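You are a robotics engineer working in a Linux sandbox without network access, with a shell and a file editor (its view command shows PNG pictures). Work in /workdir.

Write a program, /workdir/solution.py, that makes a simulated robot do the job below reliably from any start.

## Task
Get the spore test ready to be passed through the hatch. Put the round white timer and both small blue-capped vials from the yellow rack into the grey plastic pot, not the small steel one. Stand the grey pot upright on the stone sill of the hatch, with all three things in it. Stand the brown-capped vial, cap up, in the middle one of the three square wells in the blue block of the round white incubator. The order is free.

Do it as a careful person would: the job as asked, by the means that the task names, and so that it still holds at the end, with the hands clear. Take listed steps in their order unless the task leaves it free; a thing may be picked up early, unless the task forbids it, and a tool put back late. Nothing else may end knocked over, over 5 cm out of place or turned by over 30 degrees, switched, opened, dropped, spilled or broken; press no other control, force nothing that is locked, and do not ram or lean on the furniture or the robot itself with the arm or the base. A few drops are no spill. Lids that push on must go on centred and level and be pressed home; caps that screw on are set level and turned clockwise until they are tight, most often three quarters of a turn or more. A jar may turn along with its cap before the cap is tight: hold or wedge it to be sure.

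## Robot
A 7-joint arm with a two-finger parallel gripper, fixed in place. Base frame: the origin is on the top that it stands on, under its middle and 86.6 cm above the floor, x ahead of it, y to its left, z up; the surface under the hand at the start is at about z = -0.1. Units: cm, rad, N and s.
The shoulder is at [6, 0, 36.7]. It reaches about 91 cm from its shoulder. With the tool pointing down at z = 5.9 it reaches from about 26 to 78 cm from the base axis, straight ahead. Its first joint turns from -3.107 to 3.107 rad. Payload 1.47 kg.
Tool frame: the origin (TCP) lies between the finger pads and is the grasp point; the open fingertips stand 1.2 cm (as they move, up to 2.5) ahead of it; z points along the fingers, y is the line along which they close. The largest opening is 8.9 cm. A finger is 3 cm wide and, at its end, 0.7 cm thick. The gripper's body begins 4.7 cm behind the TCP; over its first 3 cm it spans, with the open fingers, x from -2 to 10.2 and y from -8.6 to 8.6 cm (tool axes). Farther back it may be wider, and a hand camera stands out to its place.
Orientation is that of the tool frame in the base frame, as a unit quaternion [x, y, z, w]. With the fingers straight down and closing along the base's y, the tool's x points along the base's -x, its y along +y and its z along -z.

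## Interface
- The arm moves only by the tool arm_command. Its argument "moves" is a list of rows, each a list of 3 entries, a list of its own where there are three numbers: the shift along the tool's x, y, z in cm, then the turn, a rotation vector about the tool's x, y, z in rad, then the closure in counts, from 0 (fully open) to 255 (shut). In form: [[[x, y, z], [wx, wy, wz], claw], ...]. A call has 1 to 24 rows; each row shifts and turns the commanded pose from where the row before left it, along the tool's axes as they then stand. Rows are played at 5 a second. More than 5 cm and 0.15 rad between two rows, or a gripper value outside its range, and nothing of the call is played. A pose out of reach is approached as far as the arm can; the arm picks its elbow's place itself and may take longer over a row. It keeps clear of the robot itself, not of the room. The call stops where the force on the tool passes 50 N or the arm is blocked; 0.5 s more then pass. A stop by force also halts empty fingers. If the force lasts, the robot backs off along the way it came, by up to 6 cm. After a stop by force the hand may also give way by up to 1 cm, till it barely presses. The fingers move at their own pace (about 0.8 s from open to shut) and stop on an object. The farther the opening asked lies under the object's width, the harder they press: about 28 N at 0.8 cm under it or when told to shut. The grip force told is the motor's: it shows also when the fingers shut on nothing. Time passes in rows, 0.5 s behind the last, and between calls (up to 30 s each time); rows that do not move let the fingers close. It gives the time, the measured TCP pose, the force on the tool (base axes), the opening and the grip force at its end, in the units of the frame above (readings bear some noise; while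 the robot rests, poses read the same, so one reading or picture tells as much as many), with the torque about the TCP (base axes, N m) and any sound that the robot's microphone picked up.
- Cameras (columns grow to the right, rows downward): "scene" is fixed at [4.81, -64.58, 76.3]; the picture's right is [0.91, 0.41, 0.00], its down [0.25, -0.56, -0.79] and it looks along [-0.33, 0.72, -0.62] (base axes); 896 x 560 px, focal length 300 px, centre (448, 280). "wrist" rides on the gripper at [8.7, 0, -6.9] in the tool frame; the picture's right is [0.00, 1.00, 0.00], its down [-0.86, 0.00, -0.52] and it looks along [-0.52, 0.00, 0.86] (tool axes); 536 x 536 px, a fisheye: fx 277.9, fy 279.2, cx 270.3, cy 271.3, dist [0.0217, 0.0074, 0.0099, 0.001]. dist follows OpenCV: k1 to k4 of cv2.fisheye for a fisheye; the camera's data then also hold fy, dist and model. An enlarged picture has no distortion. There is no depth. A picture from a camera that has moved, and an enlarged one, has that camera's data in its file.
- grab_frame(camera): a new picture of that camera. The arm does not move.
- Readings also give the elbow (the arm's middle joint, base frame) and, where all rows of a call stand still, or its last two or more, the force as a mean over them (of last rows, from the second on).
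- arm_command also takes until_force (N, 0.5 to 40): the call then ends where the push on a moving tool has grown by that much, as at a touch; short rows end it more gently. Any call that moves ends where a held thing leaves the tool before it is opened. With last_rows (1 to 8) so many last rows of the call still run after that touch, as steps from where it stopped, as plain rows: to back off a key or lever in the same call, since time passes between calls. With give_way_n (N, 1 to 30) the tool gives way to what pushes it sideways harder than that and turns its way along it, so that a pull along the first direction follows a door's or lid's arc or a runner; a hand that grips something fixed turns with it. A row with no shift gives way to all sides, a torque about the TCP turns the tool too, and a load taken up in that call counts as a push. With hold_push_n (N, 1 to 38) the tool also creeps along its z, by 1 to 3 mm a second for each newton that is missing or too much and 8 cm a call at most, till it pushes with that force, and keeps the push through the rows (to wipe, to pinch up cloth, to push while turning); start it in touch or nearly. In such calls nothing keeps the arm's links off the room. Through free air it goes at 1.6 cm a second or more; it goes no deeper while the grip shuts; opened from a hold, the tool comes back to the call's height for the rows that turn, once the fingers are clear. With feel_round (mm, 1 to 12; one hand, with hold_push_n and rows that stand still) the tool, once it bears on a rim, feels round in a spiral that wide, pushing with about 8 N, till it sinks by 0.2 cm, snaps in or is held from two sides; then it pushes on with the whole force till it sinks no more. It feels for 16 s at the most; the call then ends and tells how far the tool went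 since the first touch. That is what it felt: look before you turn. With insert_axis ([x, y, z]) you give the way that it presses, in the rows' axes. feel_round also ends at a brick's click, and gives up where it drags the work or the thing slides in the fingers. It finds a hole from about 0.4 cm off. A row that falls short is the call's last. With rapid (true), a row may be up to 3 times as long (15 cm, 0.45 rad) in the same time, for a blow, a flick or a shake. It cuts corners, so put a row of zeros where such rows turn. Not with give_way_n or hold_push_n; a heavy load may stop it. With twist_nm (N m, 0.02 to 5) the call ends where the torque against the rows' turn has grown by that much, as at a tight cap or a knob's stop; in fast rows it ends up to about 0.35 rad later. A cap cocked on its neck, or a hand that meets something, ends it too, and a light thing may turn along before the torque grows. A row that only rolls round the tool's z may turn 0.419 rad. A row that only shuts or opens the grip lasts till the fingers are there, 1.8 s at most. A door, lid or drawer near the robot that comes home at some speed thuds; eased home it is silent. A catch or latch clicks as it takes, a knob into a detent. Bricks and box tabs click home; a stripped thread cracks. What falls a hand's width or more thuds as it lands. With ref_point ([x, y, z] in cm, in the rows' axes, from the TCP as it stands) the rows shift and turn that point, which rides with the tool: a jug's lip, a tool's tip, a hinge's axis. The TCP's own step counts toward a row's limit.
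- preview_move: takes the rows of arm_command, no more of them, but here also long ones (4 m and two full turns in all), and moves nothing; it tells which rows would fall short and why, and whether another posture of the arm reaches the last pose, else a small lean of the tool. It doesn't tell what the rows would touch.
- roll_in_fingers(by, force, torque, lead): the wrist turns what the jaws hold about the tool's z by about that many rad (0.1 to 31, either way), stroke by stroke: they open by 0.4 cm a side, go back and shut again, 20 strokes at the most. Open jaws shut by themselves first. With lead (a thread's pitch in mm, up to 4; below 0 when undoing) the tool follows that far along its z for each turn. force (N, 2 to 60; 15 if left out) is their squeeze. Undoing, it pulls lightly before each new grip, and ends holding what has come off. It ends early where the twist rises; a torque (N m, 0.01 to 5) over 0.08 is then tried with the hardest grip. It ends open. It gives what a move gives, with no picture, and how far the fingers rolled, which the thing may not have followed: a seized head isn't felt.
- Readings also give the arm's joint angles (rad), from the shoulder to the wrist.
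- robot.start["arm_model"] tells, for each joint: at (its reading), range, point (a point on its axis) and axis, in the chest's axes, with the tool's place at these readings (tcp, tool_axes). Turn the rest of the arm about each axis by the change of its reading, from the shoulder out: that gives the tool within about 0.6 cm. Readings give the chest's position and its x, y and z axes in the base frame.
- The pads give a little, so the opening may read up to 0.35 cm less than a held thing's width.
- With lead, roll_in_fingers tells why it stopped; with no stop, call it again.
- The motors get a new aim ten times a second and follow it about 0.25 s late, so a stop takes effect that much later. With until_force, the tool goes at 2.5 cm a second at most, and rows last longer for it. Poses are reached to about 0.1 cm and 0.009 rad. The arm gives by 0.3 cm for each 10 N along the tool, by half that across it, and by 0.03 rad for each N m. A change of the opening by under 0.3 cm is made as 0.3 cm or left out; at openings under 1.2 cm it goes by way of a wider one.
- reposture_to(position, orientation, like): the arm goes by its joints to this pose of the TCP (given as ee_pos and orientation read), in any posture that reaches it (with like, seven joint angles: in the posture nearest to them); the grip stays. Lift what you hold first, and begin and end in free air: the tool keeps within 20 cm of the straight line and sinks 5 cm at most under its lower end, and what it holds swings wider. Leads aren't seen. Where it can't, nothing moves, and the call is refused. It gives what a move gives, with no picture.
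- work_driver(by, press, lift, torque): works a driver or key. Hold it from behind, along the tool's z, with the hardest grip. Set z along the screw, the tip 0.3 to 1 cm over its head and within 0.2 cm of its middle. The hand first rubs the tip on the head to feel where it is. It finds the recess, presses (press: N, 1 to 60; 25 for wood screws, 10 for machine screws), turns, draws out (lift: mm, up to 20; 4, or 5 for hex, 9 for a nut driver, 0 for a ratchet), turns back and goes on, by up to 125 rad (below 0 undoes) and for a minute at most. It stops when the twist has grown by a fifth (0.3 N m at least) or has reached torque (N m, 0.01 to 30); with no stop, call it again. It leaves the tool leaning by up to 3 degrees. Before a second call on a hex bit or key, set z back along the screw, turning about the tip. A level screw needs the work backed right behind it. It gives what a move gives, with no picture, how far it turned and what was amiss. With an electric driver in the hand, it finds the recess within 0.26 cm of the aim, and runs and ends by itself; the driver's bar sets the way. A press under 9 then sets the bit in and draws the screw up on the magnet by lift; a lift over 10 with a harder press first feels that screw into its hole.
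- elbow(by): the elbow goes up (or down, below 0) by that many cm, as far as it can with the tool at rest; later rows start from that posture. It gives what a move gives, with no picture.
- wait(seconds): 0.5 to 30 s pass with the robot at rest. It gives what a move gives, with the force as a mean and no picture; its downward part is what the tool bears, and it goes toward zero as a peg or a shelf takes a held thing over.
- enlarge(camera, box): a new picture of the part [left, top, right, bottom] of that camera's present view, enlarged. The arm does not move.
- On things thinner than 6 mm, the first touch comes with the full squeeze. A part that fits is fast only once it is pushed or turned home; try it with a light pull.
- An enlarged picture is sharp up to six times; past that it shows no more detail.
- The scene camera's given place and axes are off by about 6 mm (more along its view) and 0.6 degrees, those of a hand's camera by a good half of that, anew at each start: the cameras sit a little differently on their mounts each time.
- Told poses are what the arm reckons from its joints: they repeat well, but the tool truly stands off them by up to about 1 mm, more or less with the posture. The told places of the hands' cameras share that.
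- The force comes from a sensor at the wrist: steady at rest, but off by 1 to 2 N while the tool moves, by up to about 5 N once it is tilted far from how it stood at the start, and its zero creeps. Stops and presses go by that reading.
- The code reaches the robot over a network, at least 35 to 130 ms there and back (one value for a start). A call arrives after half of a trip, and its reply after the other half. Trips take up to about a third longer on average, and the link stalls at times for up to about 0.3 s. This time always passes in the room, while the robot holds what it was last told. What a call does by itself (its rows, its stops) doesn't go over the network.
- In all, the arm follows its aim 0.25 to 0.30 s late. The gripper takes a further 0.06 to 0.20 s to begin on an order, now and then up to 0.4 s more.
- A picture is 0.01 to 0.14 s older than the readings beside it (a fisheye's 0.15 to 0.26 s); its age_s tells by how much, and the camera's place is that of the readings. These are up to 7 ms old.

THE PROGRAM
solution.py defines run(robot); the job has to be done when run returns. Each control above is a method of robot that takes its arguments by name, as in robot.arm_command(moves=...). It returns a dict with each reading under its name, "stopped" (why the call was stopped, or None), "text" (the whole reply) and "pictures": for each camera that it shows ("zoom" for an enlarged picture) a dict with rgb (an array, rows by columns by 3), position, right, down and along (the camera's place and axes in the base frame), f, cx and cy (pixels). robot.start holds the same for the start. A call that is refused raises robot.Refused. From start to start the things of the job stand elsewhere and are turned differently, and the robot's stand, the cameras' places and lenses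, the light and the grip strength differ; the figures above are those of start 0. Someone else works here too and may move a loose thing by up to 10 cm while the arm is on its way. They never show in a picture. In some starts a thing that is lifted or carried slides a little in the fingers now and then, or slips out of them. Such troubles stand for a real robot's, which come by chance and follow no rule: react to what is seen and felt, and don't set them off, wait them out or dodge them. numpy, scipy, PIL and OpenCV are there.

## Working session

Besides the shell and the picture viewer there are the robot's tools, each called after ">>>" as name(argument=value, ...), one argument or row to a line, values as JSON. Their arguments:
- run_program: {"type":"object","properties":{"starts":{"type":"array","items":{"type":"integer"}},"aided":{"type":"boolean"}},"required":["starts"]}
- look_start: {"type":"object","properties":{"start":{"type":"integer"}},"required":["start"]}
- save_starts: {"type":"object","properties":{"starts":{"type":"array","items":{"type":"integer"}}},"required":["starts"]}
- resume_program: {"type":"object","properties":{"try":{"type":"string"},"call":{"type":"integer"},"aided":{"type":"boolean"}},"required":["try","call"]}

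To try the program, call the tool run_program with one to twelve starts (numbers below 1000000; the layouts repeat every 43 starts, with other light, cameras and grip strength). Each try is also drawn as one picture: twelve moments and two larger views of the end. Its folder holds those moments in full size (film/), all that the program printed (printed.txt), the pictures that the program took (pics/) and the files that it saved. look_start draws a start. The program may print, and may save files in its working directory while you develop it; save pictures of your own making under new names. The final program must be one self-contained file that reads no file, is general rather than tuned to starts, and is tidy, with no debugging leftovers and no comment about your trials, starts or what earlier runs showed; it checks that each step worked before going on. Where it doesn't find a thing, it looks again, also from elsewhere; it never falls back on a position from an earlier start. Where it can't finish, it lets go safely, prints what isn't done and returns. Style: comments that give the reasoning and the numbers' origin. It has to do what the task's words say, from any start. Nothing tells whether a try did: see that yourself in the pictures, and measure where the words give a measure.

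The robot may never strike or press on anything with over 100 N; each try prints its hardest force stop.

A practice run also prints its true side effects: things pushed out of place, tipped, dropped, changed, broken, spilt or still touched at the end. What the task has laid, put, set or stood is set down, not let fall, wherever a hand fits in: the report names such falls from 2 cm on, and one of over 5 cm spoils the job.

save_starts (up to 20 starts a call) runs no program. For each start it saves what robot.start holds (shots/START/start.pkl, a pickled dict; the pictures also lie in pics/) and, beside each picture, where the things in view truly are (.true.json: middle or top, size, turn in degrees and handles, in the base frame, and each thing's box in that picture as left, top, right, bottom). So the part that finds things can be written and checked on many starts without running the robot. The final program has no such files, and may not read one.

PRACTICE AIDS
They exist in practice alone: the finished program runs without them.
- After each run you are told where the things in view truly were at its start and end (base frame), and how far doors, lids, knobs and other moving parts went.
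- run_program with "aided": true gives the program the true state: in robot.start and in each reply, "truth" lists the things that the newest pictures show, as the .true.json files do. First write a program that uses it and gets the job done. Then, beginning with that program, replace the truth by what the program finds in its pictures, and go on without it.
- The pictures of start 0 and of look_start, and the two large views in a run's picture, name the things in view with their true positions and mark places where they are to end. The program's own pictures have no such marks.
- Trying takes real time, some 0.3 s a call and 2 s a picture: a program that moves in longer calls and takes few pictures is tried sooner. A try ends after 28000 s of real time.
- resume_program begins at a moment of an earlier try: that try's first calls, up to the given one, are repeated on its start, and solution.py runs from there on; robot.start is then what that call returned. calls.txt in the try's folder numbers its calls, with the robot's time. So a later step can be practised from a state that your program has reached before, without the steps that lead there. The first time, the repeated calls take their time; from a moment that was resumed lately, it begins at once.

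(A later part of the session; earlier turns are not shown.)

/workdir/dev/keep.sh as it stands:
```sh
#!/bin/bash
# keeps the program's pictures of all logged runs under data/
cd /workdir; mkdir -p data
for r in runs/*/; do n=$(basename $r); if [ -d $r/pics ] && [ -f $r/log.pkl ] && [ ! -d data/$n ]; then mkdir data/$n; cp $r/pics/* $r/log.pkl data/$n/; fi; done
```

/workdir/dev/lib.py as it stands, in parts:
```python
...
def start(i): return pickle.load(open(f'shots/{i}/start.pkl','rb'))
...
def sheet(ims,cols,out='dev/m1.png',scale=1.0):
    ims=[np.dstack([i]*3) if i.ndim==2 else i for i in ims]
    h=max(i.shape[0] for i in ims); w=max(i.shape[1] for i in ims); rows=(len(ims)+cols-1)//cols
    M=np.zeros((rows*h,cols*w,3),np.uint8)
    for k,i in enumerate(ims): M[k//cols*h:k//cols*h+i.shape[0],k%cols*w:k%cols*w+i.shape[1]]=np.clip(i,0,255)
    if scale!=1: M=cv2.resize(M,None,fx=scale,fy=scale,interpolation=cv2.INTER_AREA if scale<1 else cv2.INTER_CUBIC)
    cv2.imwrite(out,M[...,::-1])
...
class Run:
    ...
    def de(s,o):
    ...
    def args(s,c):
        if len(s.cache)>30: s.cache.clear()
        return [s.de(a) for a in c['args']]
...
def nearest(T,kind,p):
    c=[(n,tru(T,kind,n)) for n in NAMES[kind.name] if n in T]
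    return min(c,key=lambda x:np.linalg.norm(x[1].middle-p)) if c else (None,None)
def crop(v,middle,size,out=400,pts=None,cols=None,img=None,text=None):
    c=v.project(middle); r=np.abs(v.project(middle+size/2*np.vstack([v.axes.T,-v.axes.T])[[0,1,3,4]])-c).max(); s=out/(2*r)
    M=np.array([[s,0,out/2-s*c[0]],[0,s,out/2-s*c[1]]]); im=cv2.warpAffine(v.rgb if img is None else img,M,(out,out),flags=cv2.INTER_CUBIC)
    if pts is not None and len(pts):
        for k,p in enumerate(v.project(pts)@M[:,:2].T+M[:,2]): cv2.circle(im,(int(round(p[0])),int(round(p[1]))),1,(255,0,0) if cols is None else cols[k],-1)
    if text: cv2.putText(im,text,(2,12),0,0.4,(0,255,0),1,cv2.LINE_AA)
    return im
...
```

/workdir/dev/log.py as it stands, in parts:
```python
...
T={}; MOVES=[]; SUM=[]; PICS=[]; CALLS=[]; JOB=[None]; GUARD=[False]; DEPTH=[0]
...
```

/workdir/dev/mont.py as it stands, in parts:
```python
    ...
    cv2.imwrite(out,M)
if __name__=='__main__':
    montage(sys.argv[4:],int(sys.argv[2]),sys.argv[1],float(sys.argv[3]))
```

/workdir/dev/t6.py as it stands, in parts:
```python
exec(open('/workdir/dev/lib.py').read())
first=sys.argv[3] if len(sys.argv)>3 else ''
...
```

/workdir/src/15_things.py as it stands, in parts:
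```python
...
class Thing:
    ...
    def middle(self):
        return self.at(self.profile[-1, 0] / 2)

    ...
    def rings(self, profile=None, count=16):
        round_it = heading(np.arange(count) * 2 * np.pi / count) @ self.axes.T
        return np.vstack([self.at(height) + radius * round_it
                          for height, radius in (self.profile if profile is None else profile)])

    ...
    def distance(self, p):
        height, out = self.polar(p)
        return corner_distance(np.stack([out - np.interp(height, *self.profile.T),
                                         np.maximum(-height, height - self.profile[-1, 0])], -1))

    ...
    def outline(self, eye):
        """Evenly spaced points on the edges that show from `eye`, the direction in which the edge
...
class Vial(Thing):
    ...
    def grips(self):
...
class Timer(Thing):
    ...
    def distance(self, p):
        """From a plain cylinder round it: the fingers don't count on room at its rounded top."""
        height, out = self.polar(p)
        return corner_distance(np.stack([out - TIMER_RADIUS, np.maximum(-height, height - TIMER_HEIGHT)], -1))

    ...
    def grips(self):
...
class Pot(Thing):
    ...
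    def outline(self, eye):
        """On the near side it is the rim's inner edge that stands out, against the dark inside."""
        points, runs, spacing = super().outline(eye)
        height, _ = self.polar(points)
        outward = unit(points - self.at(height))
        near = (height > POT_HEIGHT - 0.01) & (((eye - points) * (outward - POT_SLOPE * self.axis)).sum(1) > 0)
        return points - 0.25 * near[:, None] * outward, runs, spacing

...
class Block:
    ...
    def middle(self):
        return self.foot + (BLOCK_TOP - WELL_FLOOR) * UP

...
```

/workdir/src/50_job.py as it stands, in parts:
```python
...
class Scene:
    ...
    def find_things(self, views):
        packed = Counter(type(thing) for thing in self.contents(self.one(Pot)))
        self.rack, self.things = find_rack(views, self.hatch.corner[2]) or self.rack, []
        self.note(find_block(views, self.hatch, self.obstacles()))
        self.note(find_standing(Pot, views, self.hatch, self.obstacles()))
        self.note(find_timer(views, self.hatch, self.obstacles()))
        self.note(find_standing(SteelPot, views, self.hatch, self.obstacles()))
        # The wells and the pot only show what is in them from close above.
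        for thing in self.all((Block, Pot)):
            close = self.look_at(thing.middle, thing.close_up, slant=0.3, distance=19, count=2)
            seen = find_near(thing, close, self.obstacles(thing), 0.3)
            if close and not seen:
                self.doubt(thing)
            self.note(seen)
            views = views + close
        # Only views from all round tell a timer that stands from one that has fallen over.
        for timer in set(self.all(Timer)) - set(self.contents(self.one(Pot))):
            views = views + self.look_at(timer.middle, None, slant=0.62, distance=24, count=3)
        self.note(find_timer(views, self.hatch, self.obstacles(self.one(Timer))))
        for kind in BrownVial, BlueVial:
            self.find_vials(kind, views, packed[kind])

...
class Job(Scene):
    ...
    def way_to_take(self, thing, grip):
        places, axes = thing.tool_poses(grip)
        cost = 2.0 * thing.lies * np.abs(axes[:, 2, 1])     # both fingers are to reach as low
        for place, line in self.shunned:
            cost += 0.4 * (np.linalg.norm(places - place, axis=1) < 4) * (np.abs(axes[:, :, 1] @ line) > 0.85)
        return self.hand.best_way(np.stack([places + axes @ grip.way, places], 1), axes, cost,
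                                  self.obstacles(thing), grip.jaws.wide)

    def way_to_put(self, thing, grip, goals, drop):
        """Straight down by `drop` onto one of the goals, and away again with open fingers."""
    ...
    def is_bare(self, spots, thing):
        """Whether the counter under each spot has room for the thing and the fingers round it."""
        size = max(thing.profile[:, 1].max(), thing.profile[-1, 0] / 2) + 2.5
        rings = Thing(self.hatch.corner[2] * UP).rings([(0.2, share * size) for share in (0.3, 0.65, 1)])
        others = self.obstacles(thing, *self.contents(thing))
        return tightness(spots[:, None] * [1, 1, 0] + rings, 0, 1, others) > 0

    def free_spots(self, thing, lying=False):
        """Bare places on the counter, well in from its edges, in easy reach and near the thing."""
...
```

>>> run_program(
  starts=[51,6,53,11,13,14,17,18],
  aided=true,
)

```text
start 51: the program ran to its end; ended at 695 s after 425 calls; force stops 0; side effects: none; picture: runs/024_start51/film.png
truly, at the start (base frame, cm): kitchen timer middle [15.5, -27.8, 1.3], turned -138.0 degrees; drip pot middle [45.5, -20.4, 2.6], turned 26.0 degrees; blue-capped control spore vial middle [35.4, -44.6, 3.0], turned -45.0 degrees; blue-capped processed spore vial middle [38.4, -47.5, 3.0], turned -45.0 degrees; hatch sill top [40.0, 21.1, 7.4], turned -45.0 degrees; brown-capped processed spore vial middle [32.4, -41.6, 3.0], turned -45.0 degrees; incubator middle well top [69.5, -55.7, 3.6], turned -45.0 degrees; dial middle [15.5, -27.8, 4.4], turned to 0.0 degrees (shut 0.0, open 355.0); hatch right bolt middle [60.0, -14.4, 56.9], slid to 0.0 (shut 0.0, open 4.0); gallipot middle [58.8, -33.9, 1.8], turned -45.0 degrees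; vial rack middle [36.9, -46.1, 1.1], turned -45.0 degrees
truly, at the end (base frame, cm): kitchen timer middle [56.1, 5.9, 9.5], turned -173.0 degrees; drip pot middle [55.6, 4.6, 10.4], turned -52.0 degrees; blue-capped control spore vial middle [55.8, 1.2, 10.6], turned -31.0 degrees; blue-capped processed spore vial middle [53.7, 1.9, 10.6], turned -117.0 degrees; hatch sill top [40.0, 21.1, 7.4], turned -45.0 degrees; brown-capped processed spore vial middle [69.5, -55.8, 6.4], turned -68.0 degrees; incubator middle well top [69.5, -55.7, 3.6], turned -45.0 degrees; vial rack middle [36.9, -46.1, 1.1], turned -45.0 degrees; gallipot middle [58.8, -33.9, 1.8], turned -45.0 degrees
truly, parts that move: dial turns from 0 (shut) to 355 (open) degrees: 0 at the start, 0 to 1.2 on the way, 1 at the end; hatch right bolt slides from 0 (shut) to 40 (open) mm: 0 at the start, 0 to 0 on the way, 0 at the end; sealer jaw turns from 0 (shut) to 36 (open) degrees: 36 at the start, 36 to 36 on the way, 36 at the end
faults {'brown-capped vial': 'lift', 'blue-capped vial': 'lift'}
INJECT brown-capped vial lift at [ 31.9  -40.65  12.27] call 96
Looking again: lifting the brown-capped vial failed (injected).
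INJECT blue-capped vial lift at [ 35.2  -44.19  10.75] call 242
Looking again: lifting the blue-capped vial failed (injected).
dz5.75; brown 1.15 dz-0.20; timer 6.10 dz0.31; dz3.77; blue- 1.26 dz0.18; blue- 1.26 dz0.69; grey  0.30 dz-0.26; end t 694.8 calls 425 pics 99 cpu 96

start 6: the program ran to its end; ended at 1649 s after 1003 calls; force stops 0; side effects: none; picture: runs/024_start6/film.png
truly, at the start (base frame, cm): kitchen timer middle [12.4, -16.5, 1.1], turned -98.0 degrees; drip pot middle [34.9, -6.6, 2.4], turned 140.0 degrees; blue-capped control spore vial middle [38.4, -37.9, 2.8], turned -45.0 degrees; blue-capped processed spore vial middle [41.4, -40.8, 2.8], turned -45.0 degrees; hatch sill top [43.0, 27.9, 7.2], turned -45.0 degrees; brown-capped processed spore vial middle [35.4, -34.9, 2.8], turned -45.0 degrees; incubator middle well top [72.5, -49.0, 3.4], turned -45.0 degrees; vial rack middle [39.9, -39.3, 0.9], turned -45.0 degrees; gallipot middle [61.7, -27.2, 1.6], turned -45.0 degrees; dial middle [12.4, -16.5, 4.2], turned to 0.0 degrees (shut 0.0, open 355.0); hatch right bolt middle [63.0, -7.7, 56.6], slid to 0.0 (shut 0.0, open 4.0)
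truly, at the end (base frame, cm): kitchen timer middle [57.7, 12.7, 9.3], turned -109.0 degrees; drip pot middle [57.9, 11.5, 10.2], turned 53.0 degrees; blue-capped control spore vial middle [38.4, -37.9, 2.8], turned -45.0 degrees; blue-capped processed spore vial middle [40.3, -15.6, -0.1], turned 58.0 degrees; hatch sill top [43.0, 27.9, 7.2], turned -45.0 degrees; brown-capped processed spore vial middle [72.3, -49.0, 6.2], turned 38.0 degrees; incubator middle well top [72.5, -49.0, 3.4], turned -45.0 degrees; vial rack middle [39.9, -39.3, 0.9], turned -45.0 degrees; gallipot middle [61.7, -27.2, 1.6], turned -45.0 degrees
truly, parts that move: dial turns from 0 (shut) to 355 (open) degrees: 0 at the start, 0 to 0.4 on the way, 0.4 at the end; hatch right bolt slides from 0 (shut) to 40 (open) mm: 0 at the start, 0 to 0 on the way, 0 at the end; sealer jaw turns from 0 (shut) to 36 (open) degrees: 36 at the start, 36 to 36 on the way, 36 at the end
faults {'brown-capped vial': 'transit', 'blue-capped vial': 'transit'}
INJECT brown-capped vial transit! at [ 35.25 -34.77  13.28] call 95
Looking again: injected.
   [arm_command] call 232 t=391.6 stopped in row 6: the held thing left the tool; th [0.1, 0.4, 0.2] []
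Looking again: lifting the brown-capped vial failed (stopped in row 6: the held thing left the tool; the commanded pose is now the measured one).
  MISS fit_vial  brown-capped p 48 [-0.27  0.23  0.16]
INJECT blue-capped vial transit! at [ 42.13 -18.47  15.1 ] call 375
Looking again: injected.
Looking again: no grip on the blue-capped vial has room.
Looking again: no grip on the blue-capped vial has room.
Looking again: no grip on the blue-capped vial has room.
Looking again: no grip on the blue-capped vial has room.
Looking again: no grip on the blue-capped vial has room.
Looking again: no grip on the blue-capped vial has room.
Looking again: no grip on the blue-capped vial has room.
  MISS find_tim  kitchen timer 181 [ 0.57  0.6  -0.01]
  MISS fit_vial  blue-capped co 191 [ 0.18  0.29 -0.28]
Not done: the blue-capped vial isn't in the grey pot.
Not done: the blue-capped vial isn't in the grey pot.
brown 1.24 dz6.92; brown 5.61 dz-0.03; brown 1.15 dz0.24; dz6.56; brown 1.15 dz0.41; timer 6.17 dz0.40; blue- 1.24 dz8.17; grey  0.28 dz-0.10; end t 1649.2 calls 1003 pics 260 cpu 278

start 53: the program ran to its end; ended at 900 s after 568 calls; force stops 0; side effects: none; picture: runs/024_start53/film.png
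truly, at the start (base frame, cm): kitchen timer middle [16.3, -15.1, 1.3], turned -138.0 degrees; drip pot middle [41.3, -6.1, 2.6], turned 102.0 degrees; blue-capped control spore vial middle [38.9, -32.4, 3.0], turned -43.0 degrees; blue-capped processed spore vial middle [41.9, -35.3, 3.0], turned -43.0 degrees; hatch sill top [41.4, 33.4, 7.4], turned -43.0 degrees; brown-capped processed spore vial middle [35.8, -29.5, 3.0], turned -43.0 degrees; incubator middle well top [73.3, -42.5, 3.6], turned -43.0 degrees; dial middle [16.3, -15.1, 4.4], turned to 0.0 degrees (shut 0.0, open 355.0); vial rack middle [40.4, -33.8, 1.1], turned -43.0 degrees
truly, at the end (base frame, cm): kitchen timer middle [56.9, 18.3, 9.5], turned -148.0 degrees; drip pot middle [57.8, 17.3, 10.4], turned 53.0 degrees; blue-capped control spore vial middle [61.4, 15.0, 10.6], turned -37.0 degrees; blue-capped processed spore vial middle [60.1, 13.8, 10.6], turned -38.0 degrees; hatch sill top [41.4, 33.4, 7.4], turned -43.0 degrees; brown-capped processed spore vial middle [73.2, -42.5, 6.4], turned -83.0 degrees; incubator middle well top [73.3, -42.5, 3.6], turned -43.0 degrees; vial rack middle [41.0, -33.7, 1.1], turned -43.0 degrees; gallipot middle [61.9, -21.0, 1.8], turned -43.0 degrees
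truly, parts that move: dial turns from 0 (shut) to 355 (open) degrees: 0 at the start, 0 to 0.8 on the way, 0.8 at the end; sealer jaw turns from 0 (shut) to 36 (open) degrees: 36 at the start, 36 to 36 on the way, 36 at the end
faults {'brown-capped vial': 'transit', 'blue-capped vial': 'lift'}
INJECT brown-capped vial transit! at [ 38.79 -29.82  13.91] call 99
Looking again: injected.
  MISS find_nea take brown-capped p 35 [-0.71 -0.44  0.  ]
   [arm_command] call 263 t=429.3 stopped in row 6: the held thing left the tool; th [-0.2, -0.2, -0.3] []
Looking again: lifting the timer failed (stopped in row 6: the held thing left the tool; the commanded pose is now the measured one).
INJECT blue-capped vial lift at [ 38.83 -31.57  13.34] call 380
Looking again: lifting the blue-capped vial failed (injected).
brown 1.25 dz7.47; brown 5.60 dz0.15; brown 1.15 dz-0.21; brown 1.25 dz0.03; dz4.45; timer 6.11 dz0.42; dz6.55; blue- 1.22 dz0.22; blue- 1.25 dz0.74; grey  0.29 dz-0.31; end t 900.0 calls 568 pics 129 cpu 118

start 11: the program ran to its end; ended at 1755 s after 1026 calls; force stops 0; side effects: none; picture: runs/024_start11/film.png
truly, at the start (base frame, cm): kitchen timer middle [23.9, -26.4, 0.8], turned -36.0 degrees; drip pot middle [33.7, -16.4, 2.1], turned 166.0 degrees; blue-capped control spore vial middle [37.0, -42.1, 2.5], turned -43.0 degrees; blue-capped processed spore vial middle [40.1, -44.9, 2.5], turned -43.0 degrees; hatch sill top [39.4, 23.8, 6.9], turned -43.0 degrees; brown-capped processed spore vial middle [34.0, -39.2, 2.5], turned -43.0 degrees; incubator middle well top [71.5, -52.1, 3.1], turned -43.0 degrees; dial middle [23.9, -26.4, 3.9], turned to 0.0 degrees (shut 0.0, open 355.0); gallipot middle [60.0, -30.6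, 1.3], turned -43.0 degrees
truly, at the end (base frame, cm): kitchen timer middle [56.3, 9.7, 9.0], turned -130.0 degrees; drip pot middle [55.5, 8.6, 9.9], turned 35.0 degrees; blue-capped control spore vial middle [35.8, -27.9, -0.4], turned -121.0 degrees; blue-capped processed spore vial middle [40.1, -44.9, 2.5], turned -43.0 degrees; hatch sill top [39.4, 23.8, 6.9], turned -43.0 degrees; brown-capped processed spore vial middle [71.5, -52.1, 5.9], turned 67.0 degrees; incubator middle well top [71.5, -52.1, 3.1], turned -43.0 degrees; vial rack middle [38.6, -43.5, 0.6], turned -43.0 degrees; gallipot middle [60.0, -30.6, 1.3], turned -43.0 degrees
truly, parts that move: dial turns from 0 (shut) to 355 (open) degrees: 0 at the start, 0 to 0 on the way, 0 at the end
faults {'brown-capped vial': 'lift', 'blue-capped vial': 'transit'}
   POSTURE off 43 [-0.6  0.   0.6 -0.  -0.  -0.   0. ]
INJECT brown-capped vial lift at [ 33.38 -38.24  11.36] call 96
Looking again: lifting the brown-capped vial failed (injected).
   POSTURE off 143 [-0.6   0.01  0.6  -0.   -0.01  0.    0.01]
  MISS find_nea take brown-capped p 34 [-1.12  0.18  0.04]
Looking again: the brown-capped vial isn't where it was.
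   POSTURE off 252 [-0.6  -0.    0.6   0.   -0.   -0.01  0.  ]
INJECT blue-capped vial transit! at [ 38.22 -28.43  14.36] call 373
Looking again: injected.
Looking again: no grip on the blue-capped vial has room.
Looking again: no grip on the blue-capped vial has room.
Looking again: no grip on the blue-capped vial has room.
Looking again: no grip on the blue-capped vial has room.
Looking again: no grip on the blue-capped vial has room.
Looking again: no grip on the blue-capped vial has room.
Looking again: no grip on the blue-capped vial has room.
   ! kitchen timer moved 1.2 t=1616.5 call 943 [32.1, -16.9, 1.3] 1
Not done: the blue-capped vial isn't in the grey pot.
Not done: the blue-capped vial isn't in the grey pot.
dz5.34; brown 5.59 dz-0.01; brown 1.18 dz-0.00; brown 1.18 dz-0.08; timer 6.16 dz0.59; blue- 1.18 dz7.84; blue- 5.59 dz-0.05; grey  0.27 dz0.65; end t 1755.1 calls 1026 pics 262 cpu 306

start 13: the program ran to its end; ended at 945 s after 565 calls; force stops 0; side effects: none; picture: runs/024_start13/film.png
truly, at the start (base frame, cm): kitchen timer middle [27.3, 7.5, 1.3], turned 22.0 degrees; drip pot middle [43.9, 10.6, 2.6], turned -166.0 degrees; blue-capped control spore vial middle [59.1, -2.3, 3.0], turned 7.0 degrees; blue-capped processed spore vial middle [63.3, -1.8, 3.0], turned 7.0 degrees; hatch sill top [10.7, 42.4, 7.4], turned 7.0 degrees; brown-capped processed spore vial middle [55.0, -2.8, 3.0], turned 7.0 degrees; incubator middle well top [89.1, 17.4, 3.6], turned 7.0 degrees; vial rack middle [61.2, -2.0, 1.1], turned 7.0 degrees; dial middle [27.3, 7.5, 4.3], turned to 0.0 degrees (shut 0.0, open 355.0)
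truly, at the end (base frame, cm): drip pot middle [32.8, 44.3, 10.4], turned 150.0 degrees; blue-capped processed spore vial middle [35.6, 42.6, 10.6], turned -5.0 degrees; hatch sill top [10.7, 42.4, 7.4], turned 7.0 degrees; brown-capped processed spore vial middle [89.2, 17.3, 6.4], turned -173.0 degrees; incubator middle well top [89.1, 17.4, 3.6], turned 7.0 degrees; vial rack middle [61.2, -2.0, 1.1], turned 7.0 degrees; gallipot middle [65.4, 22.6, 1.8], turned 7.0 degrees
truly, parts that move: dial turns from 0 (shut) to 355 (open) degrees: 0 at the start, 0 to 0.1 on the way, 0.1 at the end; hatch right bolt slides from 0 (shut) to 40 (open) mm: 0 at the start, 0 to 0 on the way, 0 at the end; sealer jaw turns from 0 (shut) to 36 (open) degrees: 36 at the start, 36 to 36 on the way, 36 at the end
faults {'brown-capped vial': 'transit', 'blue-capped vial': 'lift'}
INJECT brown-capped vial transit! at [59.67 -0.78 16.3 ] call 99
Looking again: injected.
   [arm_command] call 263 t=451.4 stopped in row 6: the held thing left the tool; th [-0.4, -0.6, -0.1] []
Looking again: lifting the timer failed (stopped in row 6: the held thing left the tool; the commanded pose is now the measured one).
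INJECT blue-capped vial lift at [59.   -2.31 13.2 ] call 379
Looking again: lifting the blue-capped vial failed (injected).
brown 1.25 dz9.78; brown 1.15 dz-0.13; brown 1.15 dz0.02; brown 1.25 dz0.03; dz6.58; timer 6.12 dz0.38; dz6.08; blue- 1.15 dz0.24; blue- 1.25 dz0.68; grey  0.93 dz-0.23; end t 944.9 calls 565 pics 129 cpu 130

start 14: the program ran to its end; ended at 1464 s after 904 calls; force stops 0; side effects: none; picture: runs/024_start14/film.png
truly, at the start (base frame, cm): kitchen timer middle [20.9, -5.3, 1.0], turned 163.0 degrees; drip pot middle [49.1, -7.1, 2.3], turned -130.0 degrees; blue-capped control spore vial middle [39.3, -35.4, 2.6], turned -39.0 degrees; blue-capped processed spore vial middle [42.6, -38.1, 2.6], turned -39.0 degrees; hatch sill top [37.8, 30.4, 7.0], turned -39.0 degrees; brown-capped processed spore vial middle [36.1, -32.8, 2.6], turned -39.0 degrees; incubator middle well top [74.3, -43.4, 3.2], turned -39.0 degrees; hatch right bolt middle [61.0, -3.1, 56.5], slid to 0.0 (shut 0.0, open 4.0); gallipot middle [61.6, -22.6, 1.5], turned -39.0 degrees; dial middle [20.9, -5.3, 4.0], turned to 0.0 degrees (shut 0.0, open 355.0); vial rack middle [41.0, -36.7, 0.7], turned -39.0 degrees
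truly, at the end (base frame, cm): kitchen timer middle [54.7, 17.2, 9.2], turned 115.0 degrees; drip pot middle [55.3, 15.9, 10.1], turned -163.0 degrees; blue-capped control spore vial middle [55.7, -25.2, -0.2], turned 124.0 degrees; hatch sill top [37.8, 30.4, 7.0], turned -39.0 degrees; brown-capped processed spore vial middle [74.2, -43.4, 6.0], turned -7.0 degrees; incubator middle well top [74.3, -43.4, 3.2], turned -39.0 degrees; vial rack middle [41.0, -36.7, 0.7], turned -39.0 degrees; gallipot middle [61.6, -22.6, 1.5], turned -39.0 degrees
truly, parts that move: hatch right bolt slides from 0 (shut) to 40 (open) mm: 0 at the start, 0 to 0 on the way, 0 at the end; dial turns from 0 (shut) to 355 (open) degrees: 0 at the start, 0 to 0.1 on the way, 0.1 at the end
faults {'brown-capped vial': 'transit', 'blue-capped vial': 'transit'}
INJECT brown-capped vial transit! at [ 63.48 -40.61  16.33] call 94
Looking again: injected.
  MISS find_nea take brown-capped p 32 none
Looking again: the brown-capped vial isn't where it was.
INJECT blue-capped vial transit! at [ 46.56 -27.85  16.15] call 371
Looking again: injected.
  MISS spot blue-capped cont 73
Looking again: no grip on the blue-capped vial has room.
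  MISS spot blue-capped cont 91
Looking again: no grip on the blue-capped vial has room.
  MISS spot blue-capped cont 104
Looking again: no grip on the blue-capped vial has room.
  MISS spot blue-capped cont 117
Looking again: no grip on the blue-capped vial has room.
  MISS spot blue-capped cont 130
Looking again: no grip on the blue-capped vial has room.
  MISS spot blue-capped cont 143
Looking again: no grip on the blue-capped vial has room.
  MISS spot blue-capped cont 156
  MISS spot blue-capped cont 172
Not done: the blue-capped vial isn't in the grey pot.
brown 1.25 dz10.11; brown 5.60 dz0.04; brown 1.15 dz0.05; brown 1.15 dz-0.09; timer 6.20 dz0.24; blue- 1.25 dz9.61; blue- 1.25 dz0.10; grey  0.72 dz-0.04; end t 1463.9 calls 904 pics 224 cpu 228

start 17: the program ran to its end; ended at 920 s after 555 calls; force stops 0; side effects: none; picture: runs/024_start17/film.png
truly, at the start (base frame, cm): kitchen timer middle [26.5, -43.3, 1.0], turned -11.0 degrees; drip pot middle [31.8, -10.1, 2.3], turned -34.0 degrees; blue-capped control spore vial middle [39.0, -41.3, 2.7], turned -47.0 degrees; blue-capped processed spore vial middle [41.9, -44.3, 2.7], turned -47.0 degrees; hatch sill top [45.8, 24.3, 7.1], turned -47.0 degrees; brown-capped processed spore vial middle [36.1, -38.2, 2.7], turned -47.0 degrees; incubator middle well top [72.7, -53.6, 3.3], turned -47.0 degrees; dial middle [26.5, -43.3, 4.0], turned to 0.0 degrees (shut 0.0, open 355.0); vial rack middle [40.4, -42.8, 0.8], turned -47.0 degrees; hatch right bolt middle [64.6, -12.0, 56.5], slid to 0.0 (shut 0.0, open 4.0)
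truly, at the end (base frame, cm): drip pot middle [60.5, 7.4, 10.1], turned -43.0 degrees; hatch sill top [45.8, 24.3, 7.1], turned -47.0 degrees; brown-capped processed spore vial middle [72.6, -53.6, 6.1], turned -158.0 degrees; incubator middle well top [72.7, -53.6, 3.3], turned -47.0 degrees; vial rack middle [40.4, -42.8, 0.8], turned -47.0 degrees; gallipot middle [62.7, -31.4, 1.5], turned -47.0 degrees
truly, parts that move: dial turns from 0 (shut) to 355 (open) degrees: 0 at the start, 0 to 0 on the way, 0 at the end; hatch right bolt slides from 0 (shut) to 40 (open) mm: 0 at the start, 0 to 0 on the way, 0 at the end
faults {'brown-capped vial': 'transit', 'blue-capped vial': 'transit'}
INJECT brown-capped vial transit! at [ 52.85 -52.27  18.  ] call 95
Looking again: injected.
  MISS find_nea take brown-capped p 34 [-1.23 -0.13  0.01]
Looking again: the brown-capped vial isn't where it was.
INJECT blue-capped vial transit! at [ 42.95 -33.92  14.62] call 372
Looking again: injected.
brown 1.15 dz12.75; brown 5.62 dz0.10; brown 1.15 dz0.10; brown 1.15 dz-0.12; timer 6.16 dz0.29; blue- 1.22 dz8.06; blue- 1.22 dz0.20; blue- 1.19 dz0.74; grey  0.58 dz-0.20; end t 919.5 calls 555 pics 128 cpu 119

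start 18: the program ran to its end; ended at 1032 s after 642 calls; force stops 0; side effects: none; picture: runs/024_start18/film.png
truly, at the start (base frame, cm): kitchen timer middle [23.6, 2.3, 1.6], turned -143.0 degrees; drip pot middle [26.7, 16.8, 2.9], turned 145.0 degrees; blue-capped control spore vial middle [55.2, -0.3, 3.3], turned 0.0 degrees; blue-capped processed spore vial middle [59.4, -0.3, 3.3], turned 0.0 degrees; hatch sill top [12.1, 49.5, 7.7], turned 0.0 degrees; brown-capped processed spore vial middle [51.0, -0.3, 3.3], turned 0.0 degrees; incubator middle well top [87.2, 15.9, 3.9], turned 0.0 degrees; dial middle [23.6, 2.3, 4.6], turned to 0.0 degrees (shut 0.0, open 355.0); gallipot middle [64.2, 23.8, 2.1], turned 0.0 degrees; vial rack middle [57.3, -0.3, 1.4], turned 0.0 degrees
truly, at the end (base frame, cm): drip pot middle [34.3, 49.0, 10.7], turned 116.0 degrees; hatch sill top [12.1, 49.5, 7.7], turned 0.0 degrees; brown-capped processed spore vial middle [78.1, 3.5, 0.4], turned -140.0 degrees; incubator middle well top [87.2, 15.9, 3.9], turned 0.0 degrees; vial rack middle [57.3, -0.3, 1.4], turned 0.0 degrees; gallipot middle [64.2, 23.8, 2.1], turned 0.0 degrees
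truly, parts that move: dial turns from 0 (shut) to 355 (open) degrees: 0 at the start, 0 to 0 on the way, 0 at the end; sealer jaw turns from 0 (shut) to 36 (open) degrees: 36 at the start, 36 to 36 on the way, 36 at the end
faults {'brown-capped vial': 'transit', 'blue-capped vial': 'lift'}
INJECT brown-capped vial transit! at [74.67  5.75 17.18] call 98
Looking again: injected.
Looking again: no grip on the brown-capped vial has room.
Looking again: no grip on the brown-capped vial has room.
Looking again: no grip on the brown-capped vial has room.
INJECT blue-capped vial lift at [59.4  -0.19 11.02] call 454
Looking again: lifting the blue-capped vial failed (injected).
Not done: the brown-capped vial doesn't stand in the middle well.
brown 1.25 dz10.51; timer 6.19 dz0.17; dz3.76; blue- 1.25 dz0.10; blue- 1.25 dz0.59; grey  0.88 dz-0.09; end t 1031.9 calls 642 pics 161 cpu 153
```

```bash
cd /workdir && dev/keep.sh; cat > dev/t7.py <<'E'
exec(open('/workdir/dev/lib.py').read())
class FR:
    def __init__(s,st): s.start=st
def rebuild(x):
    rn,i=x.split(':'); R=Run(rn.replace('_','_start')); i=int(i)
    c=[c for c in R.calls[i:] if c['name'] in ('fit_vial','find_timer') and c['result'][0]=='obj' and R.de(c['result']).lies][0]
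    J=Job(FR(start(int(rn.split('_')[1])%43))); J.hatch=R.hatch; J.bearing=0
    H=[R.de(h[1]) for h in c['args'][-1][1] if h[0]=='dist']; J.rack=[h for h in H if isinstance(h,Rack)][0]
    v=R.de(c['result']); J.things=[h for h in H if h is not J.rack]+[v]
    return R,c,J,v
if __name__=='__main__':
  ims=[]
  for x in sys.argv[1:]:
    R,c,J,v=rebuild(x); T=c['truth'][nearest(c['truth'],type(v),v.middle)[0]]
    print(x,v.middle,v.axis,'true',T['centre'],T['tilt'],'counter %.2f'%J.hatch.corner[2],'bare',J.is_bare(v.middle[None],v),{type(t).__name__:round(float(t.distance(v.rings()).min()),1) for t in [J.rack]+J.things[:-1] if t.distance(v.middle)<10})
    for g in v.grips():
        w=J.way_to_take(v,g); print('   ',g.axis,w and round(w.merit,2),*[(lambda p:p and round(p.merit,2))(J.way_to_put(v,g,J.free_spots(v,l),3.0)) for l in (False,True)])
    ims+=[crop(u,v.middle,13,300,v.outline(u.place)[0],text=x) for u in R.args(c)[1]]
  sheet(ims,4)
E
OMP_NUM_THREADS=1 python dev/t7.py 024_6:60 024_11:60 024_11:85 024_14:60 024_18:20
```

```text
024_6:60 [ 40.28 -15.52   0.09] [-0.81  0.58  0.02] true [40.3, -15.6, -0.1] 88 counter -0.57 bare [False] {'Pot': 1.6, 'Timer': 5.2}
    [ 0.89  0.   -0.45] None 0.81 None
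    [ 0.96  0.   -0.27] None 0.33 0.44
    [-0.72  0.   -0.7 ] None 0.92 0.51
    [0. 1. 0.] None None 0.91
    [0. 1. 0.] None None 0.91
    [0. 1. 0.] None None 0.91
024_11:60 [ 33.62 -26.59  -0.47] [-0.85  0.52  0.02] true [33.5, -26.7, -0.4] 88 counter -0.98 bare [False] {'Rack': 5.7, 'Pot': 2.5, 'Timer': 5.9}
    [ 0.89  0.   -0.45] None 0.77 0.46
    [ 0.96  0.   -0.27] None 0.28 0.5
    [-0.72  0.   -0.7 ] None 0.93 0.5
    [0. 1. 0.] 0.7 None 0.87
    [0. 1. 0.] 0.23 None 0.86
    [0. 1. 0.] 0.88 None 0.93
024_11:85 [ 35.85 -27.8   -0.45] [-0.85  0.52  0.03] true [35.8, -27.9, -0.4] 88 counter -0.98 bare [ True] {'Rack': 5.5, 'Pot': 3.4, 'Timer': 7.1}
    [ 0.89  0.   -0.45] None 0.76 0.43
    [ 0.96  0.   -0.27] None 0.28 0.48
    [-0.72  0.   -0.7 ] None 0.92 0.55
    [0. 1. 0.] 0.73 None 0.93
    [0. 1. 0.] 0.74 None 0.9
    [0. 1. 0.] 0.88 None 0.93
024_14:60 [ 55.7  -25.29  -0.22] [0.82 0.57 0.04] true [55.7, -25.2, -0.2] 88 counter -0.79 bare [False] {'SteelPot': 0.4}
    [ 0.89  0.   -0.45] None 0.82 0.45
    [ 0.96  0.   -0.27] None 0.16 0.47
    [-0.72  0.   -0.7 ] None 0.81 -0.23
    [0. 1. 0.] None None 0.8
    [0. 1. 0.] None None 0.8
    [0. 1. 0.] None None 0.8
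024_18:20 [78.12  3.51  0.31] [ 0.59 -0.81  0.02] true [78.1, 3.5, 0.4] 88 counter -0.22 bare [ True] {'Rack': 7.9, 'Block': 8.1}
    [ 0.89  0.   -0.45] None 0.59 0.33
    [ 0.96  0.   -0.27] None 0.12 0.38
    [-0.72  0.   -0.7 ] None 0.61 0.34
    [0. 1. 0.] 0.74 None 0.73
    [0. 1. 0.] 0.54 None 0.73
    [0. 1. 0.] 0.85 None 0.73
```

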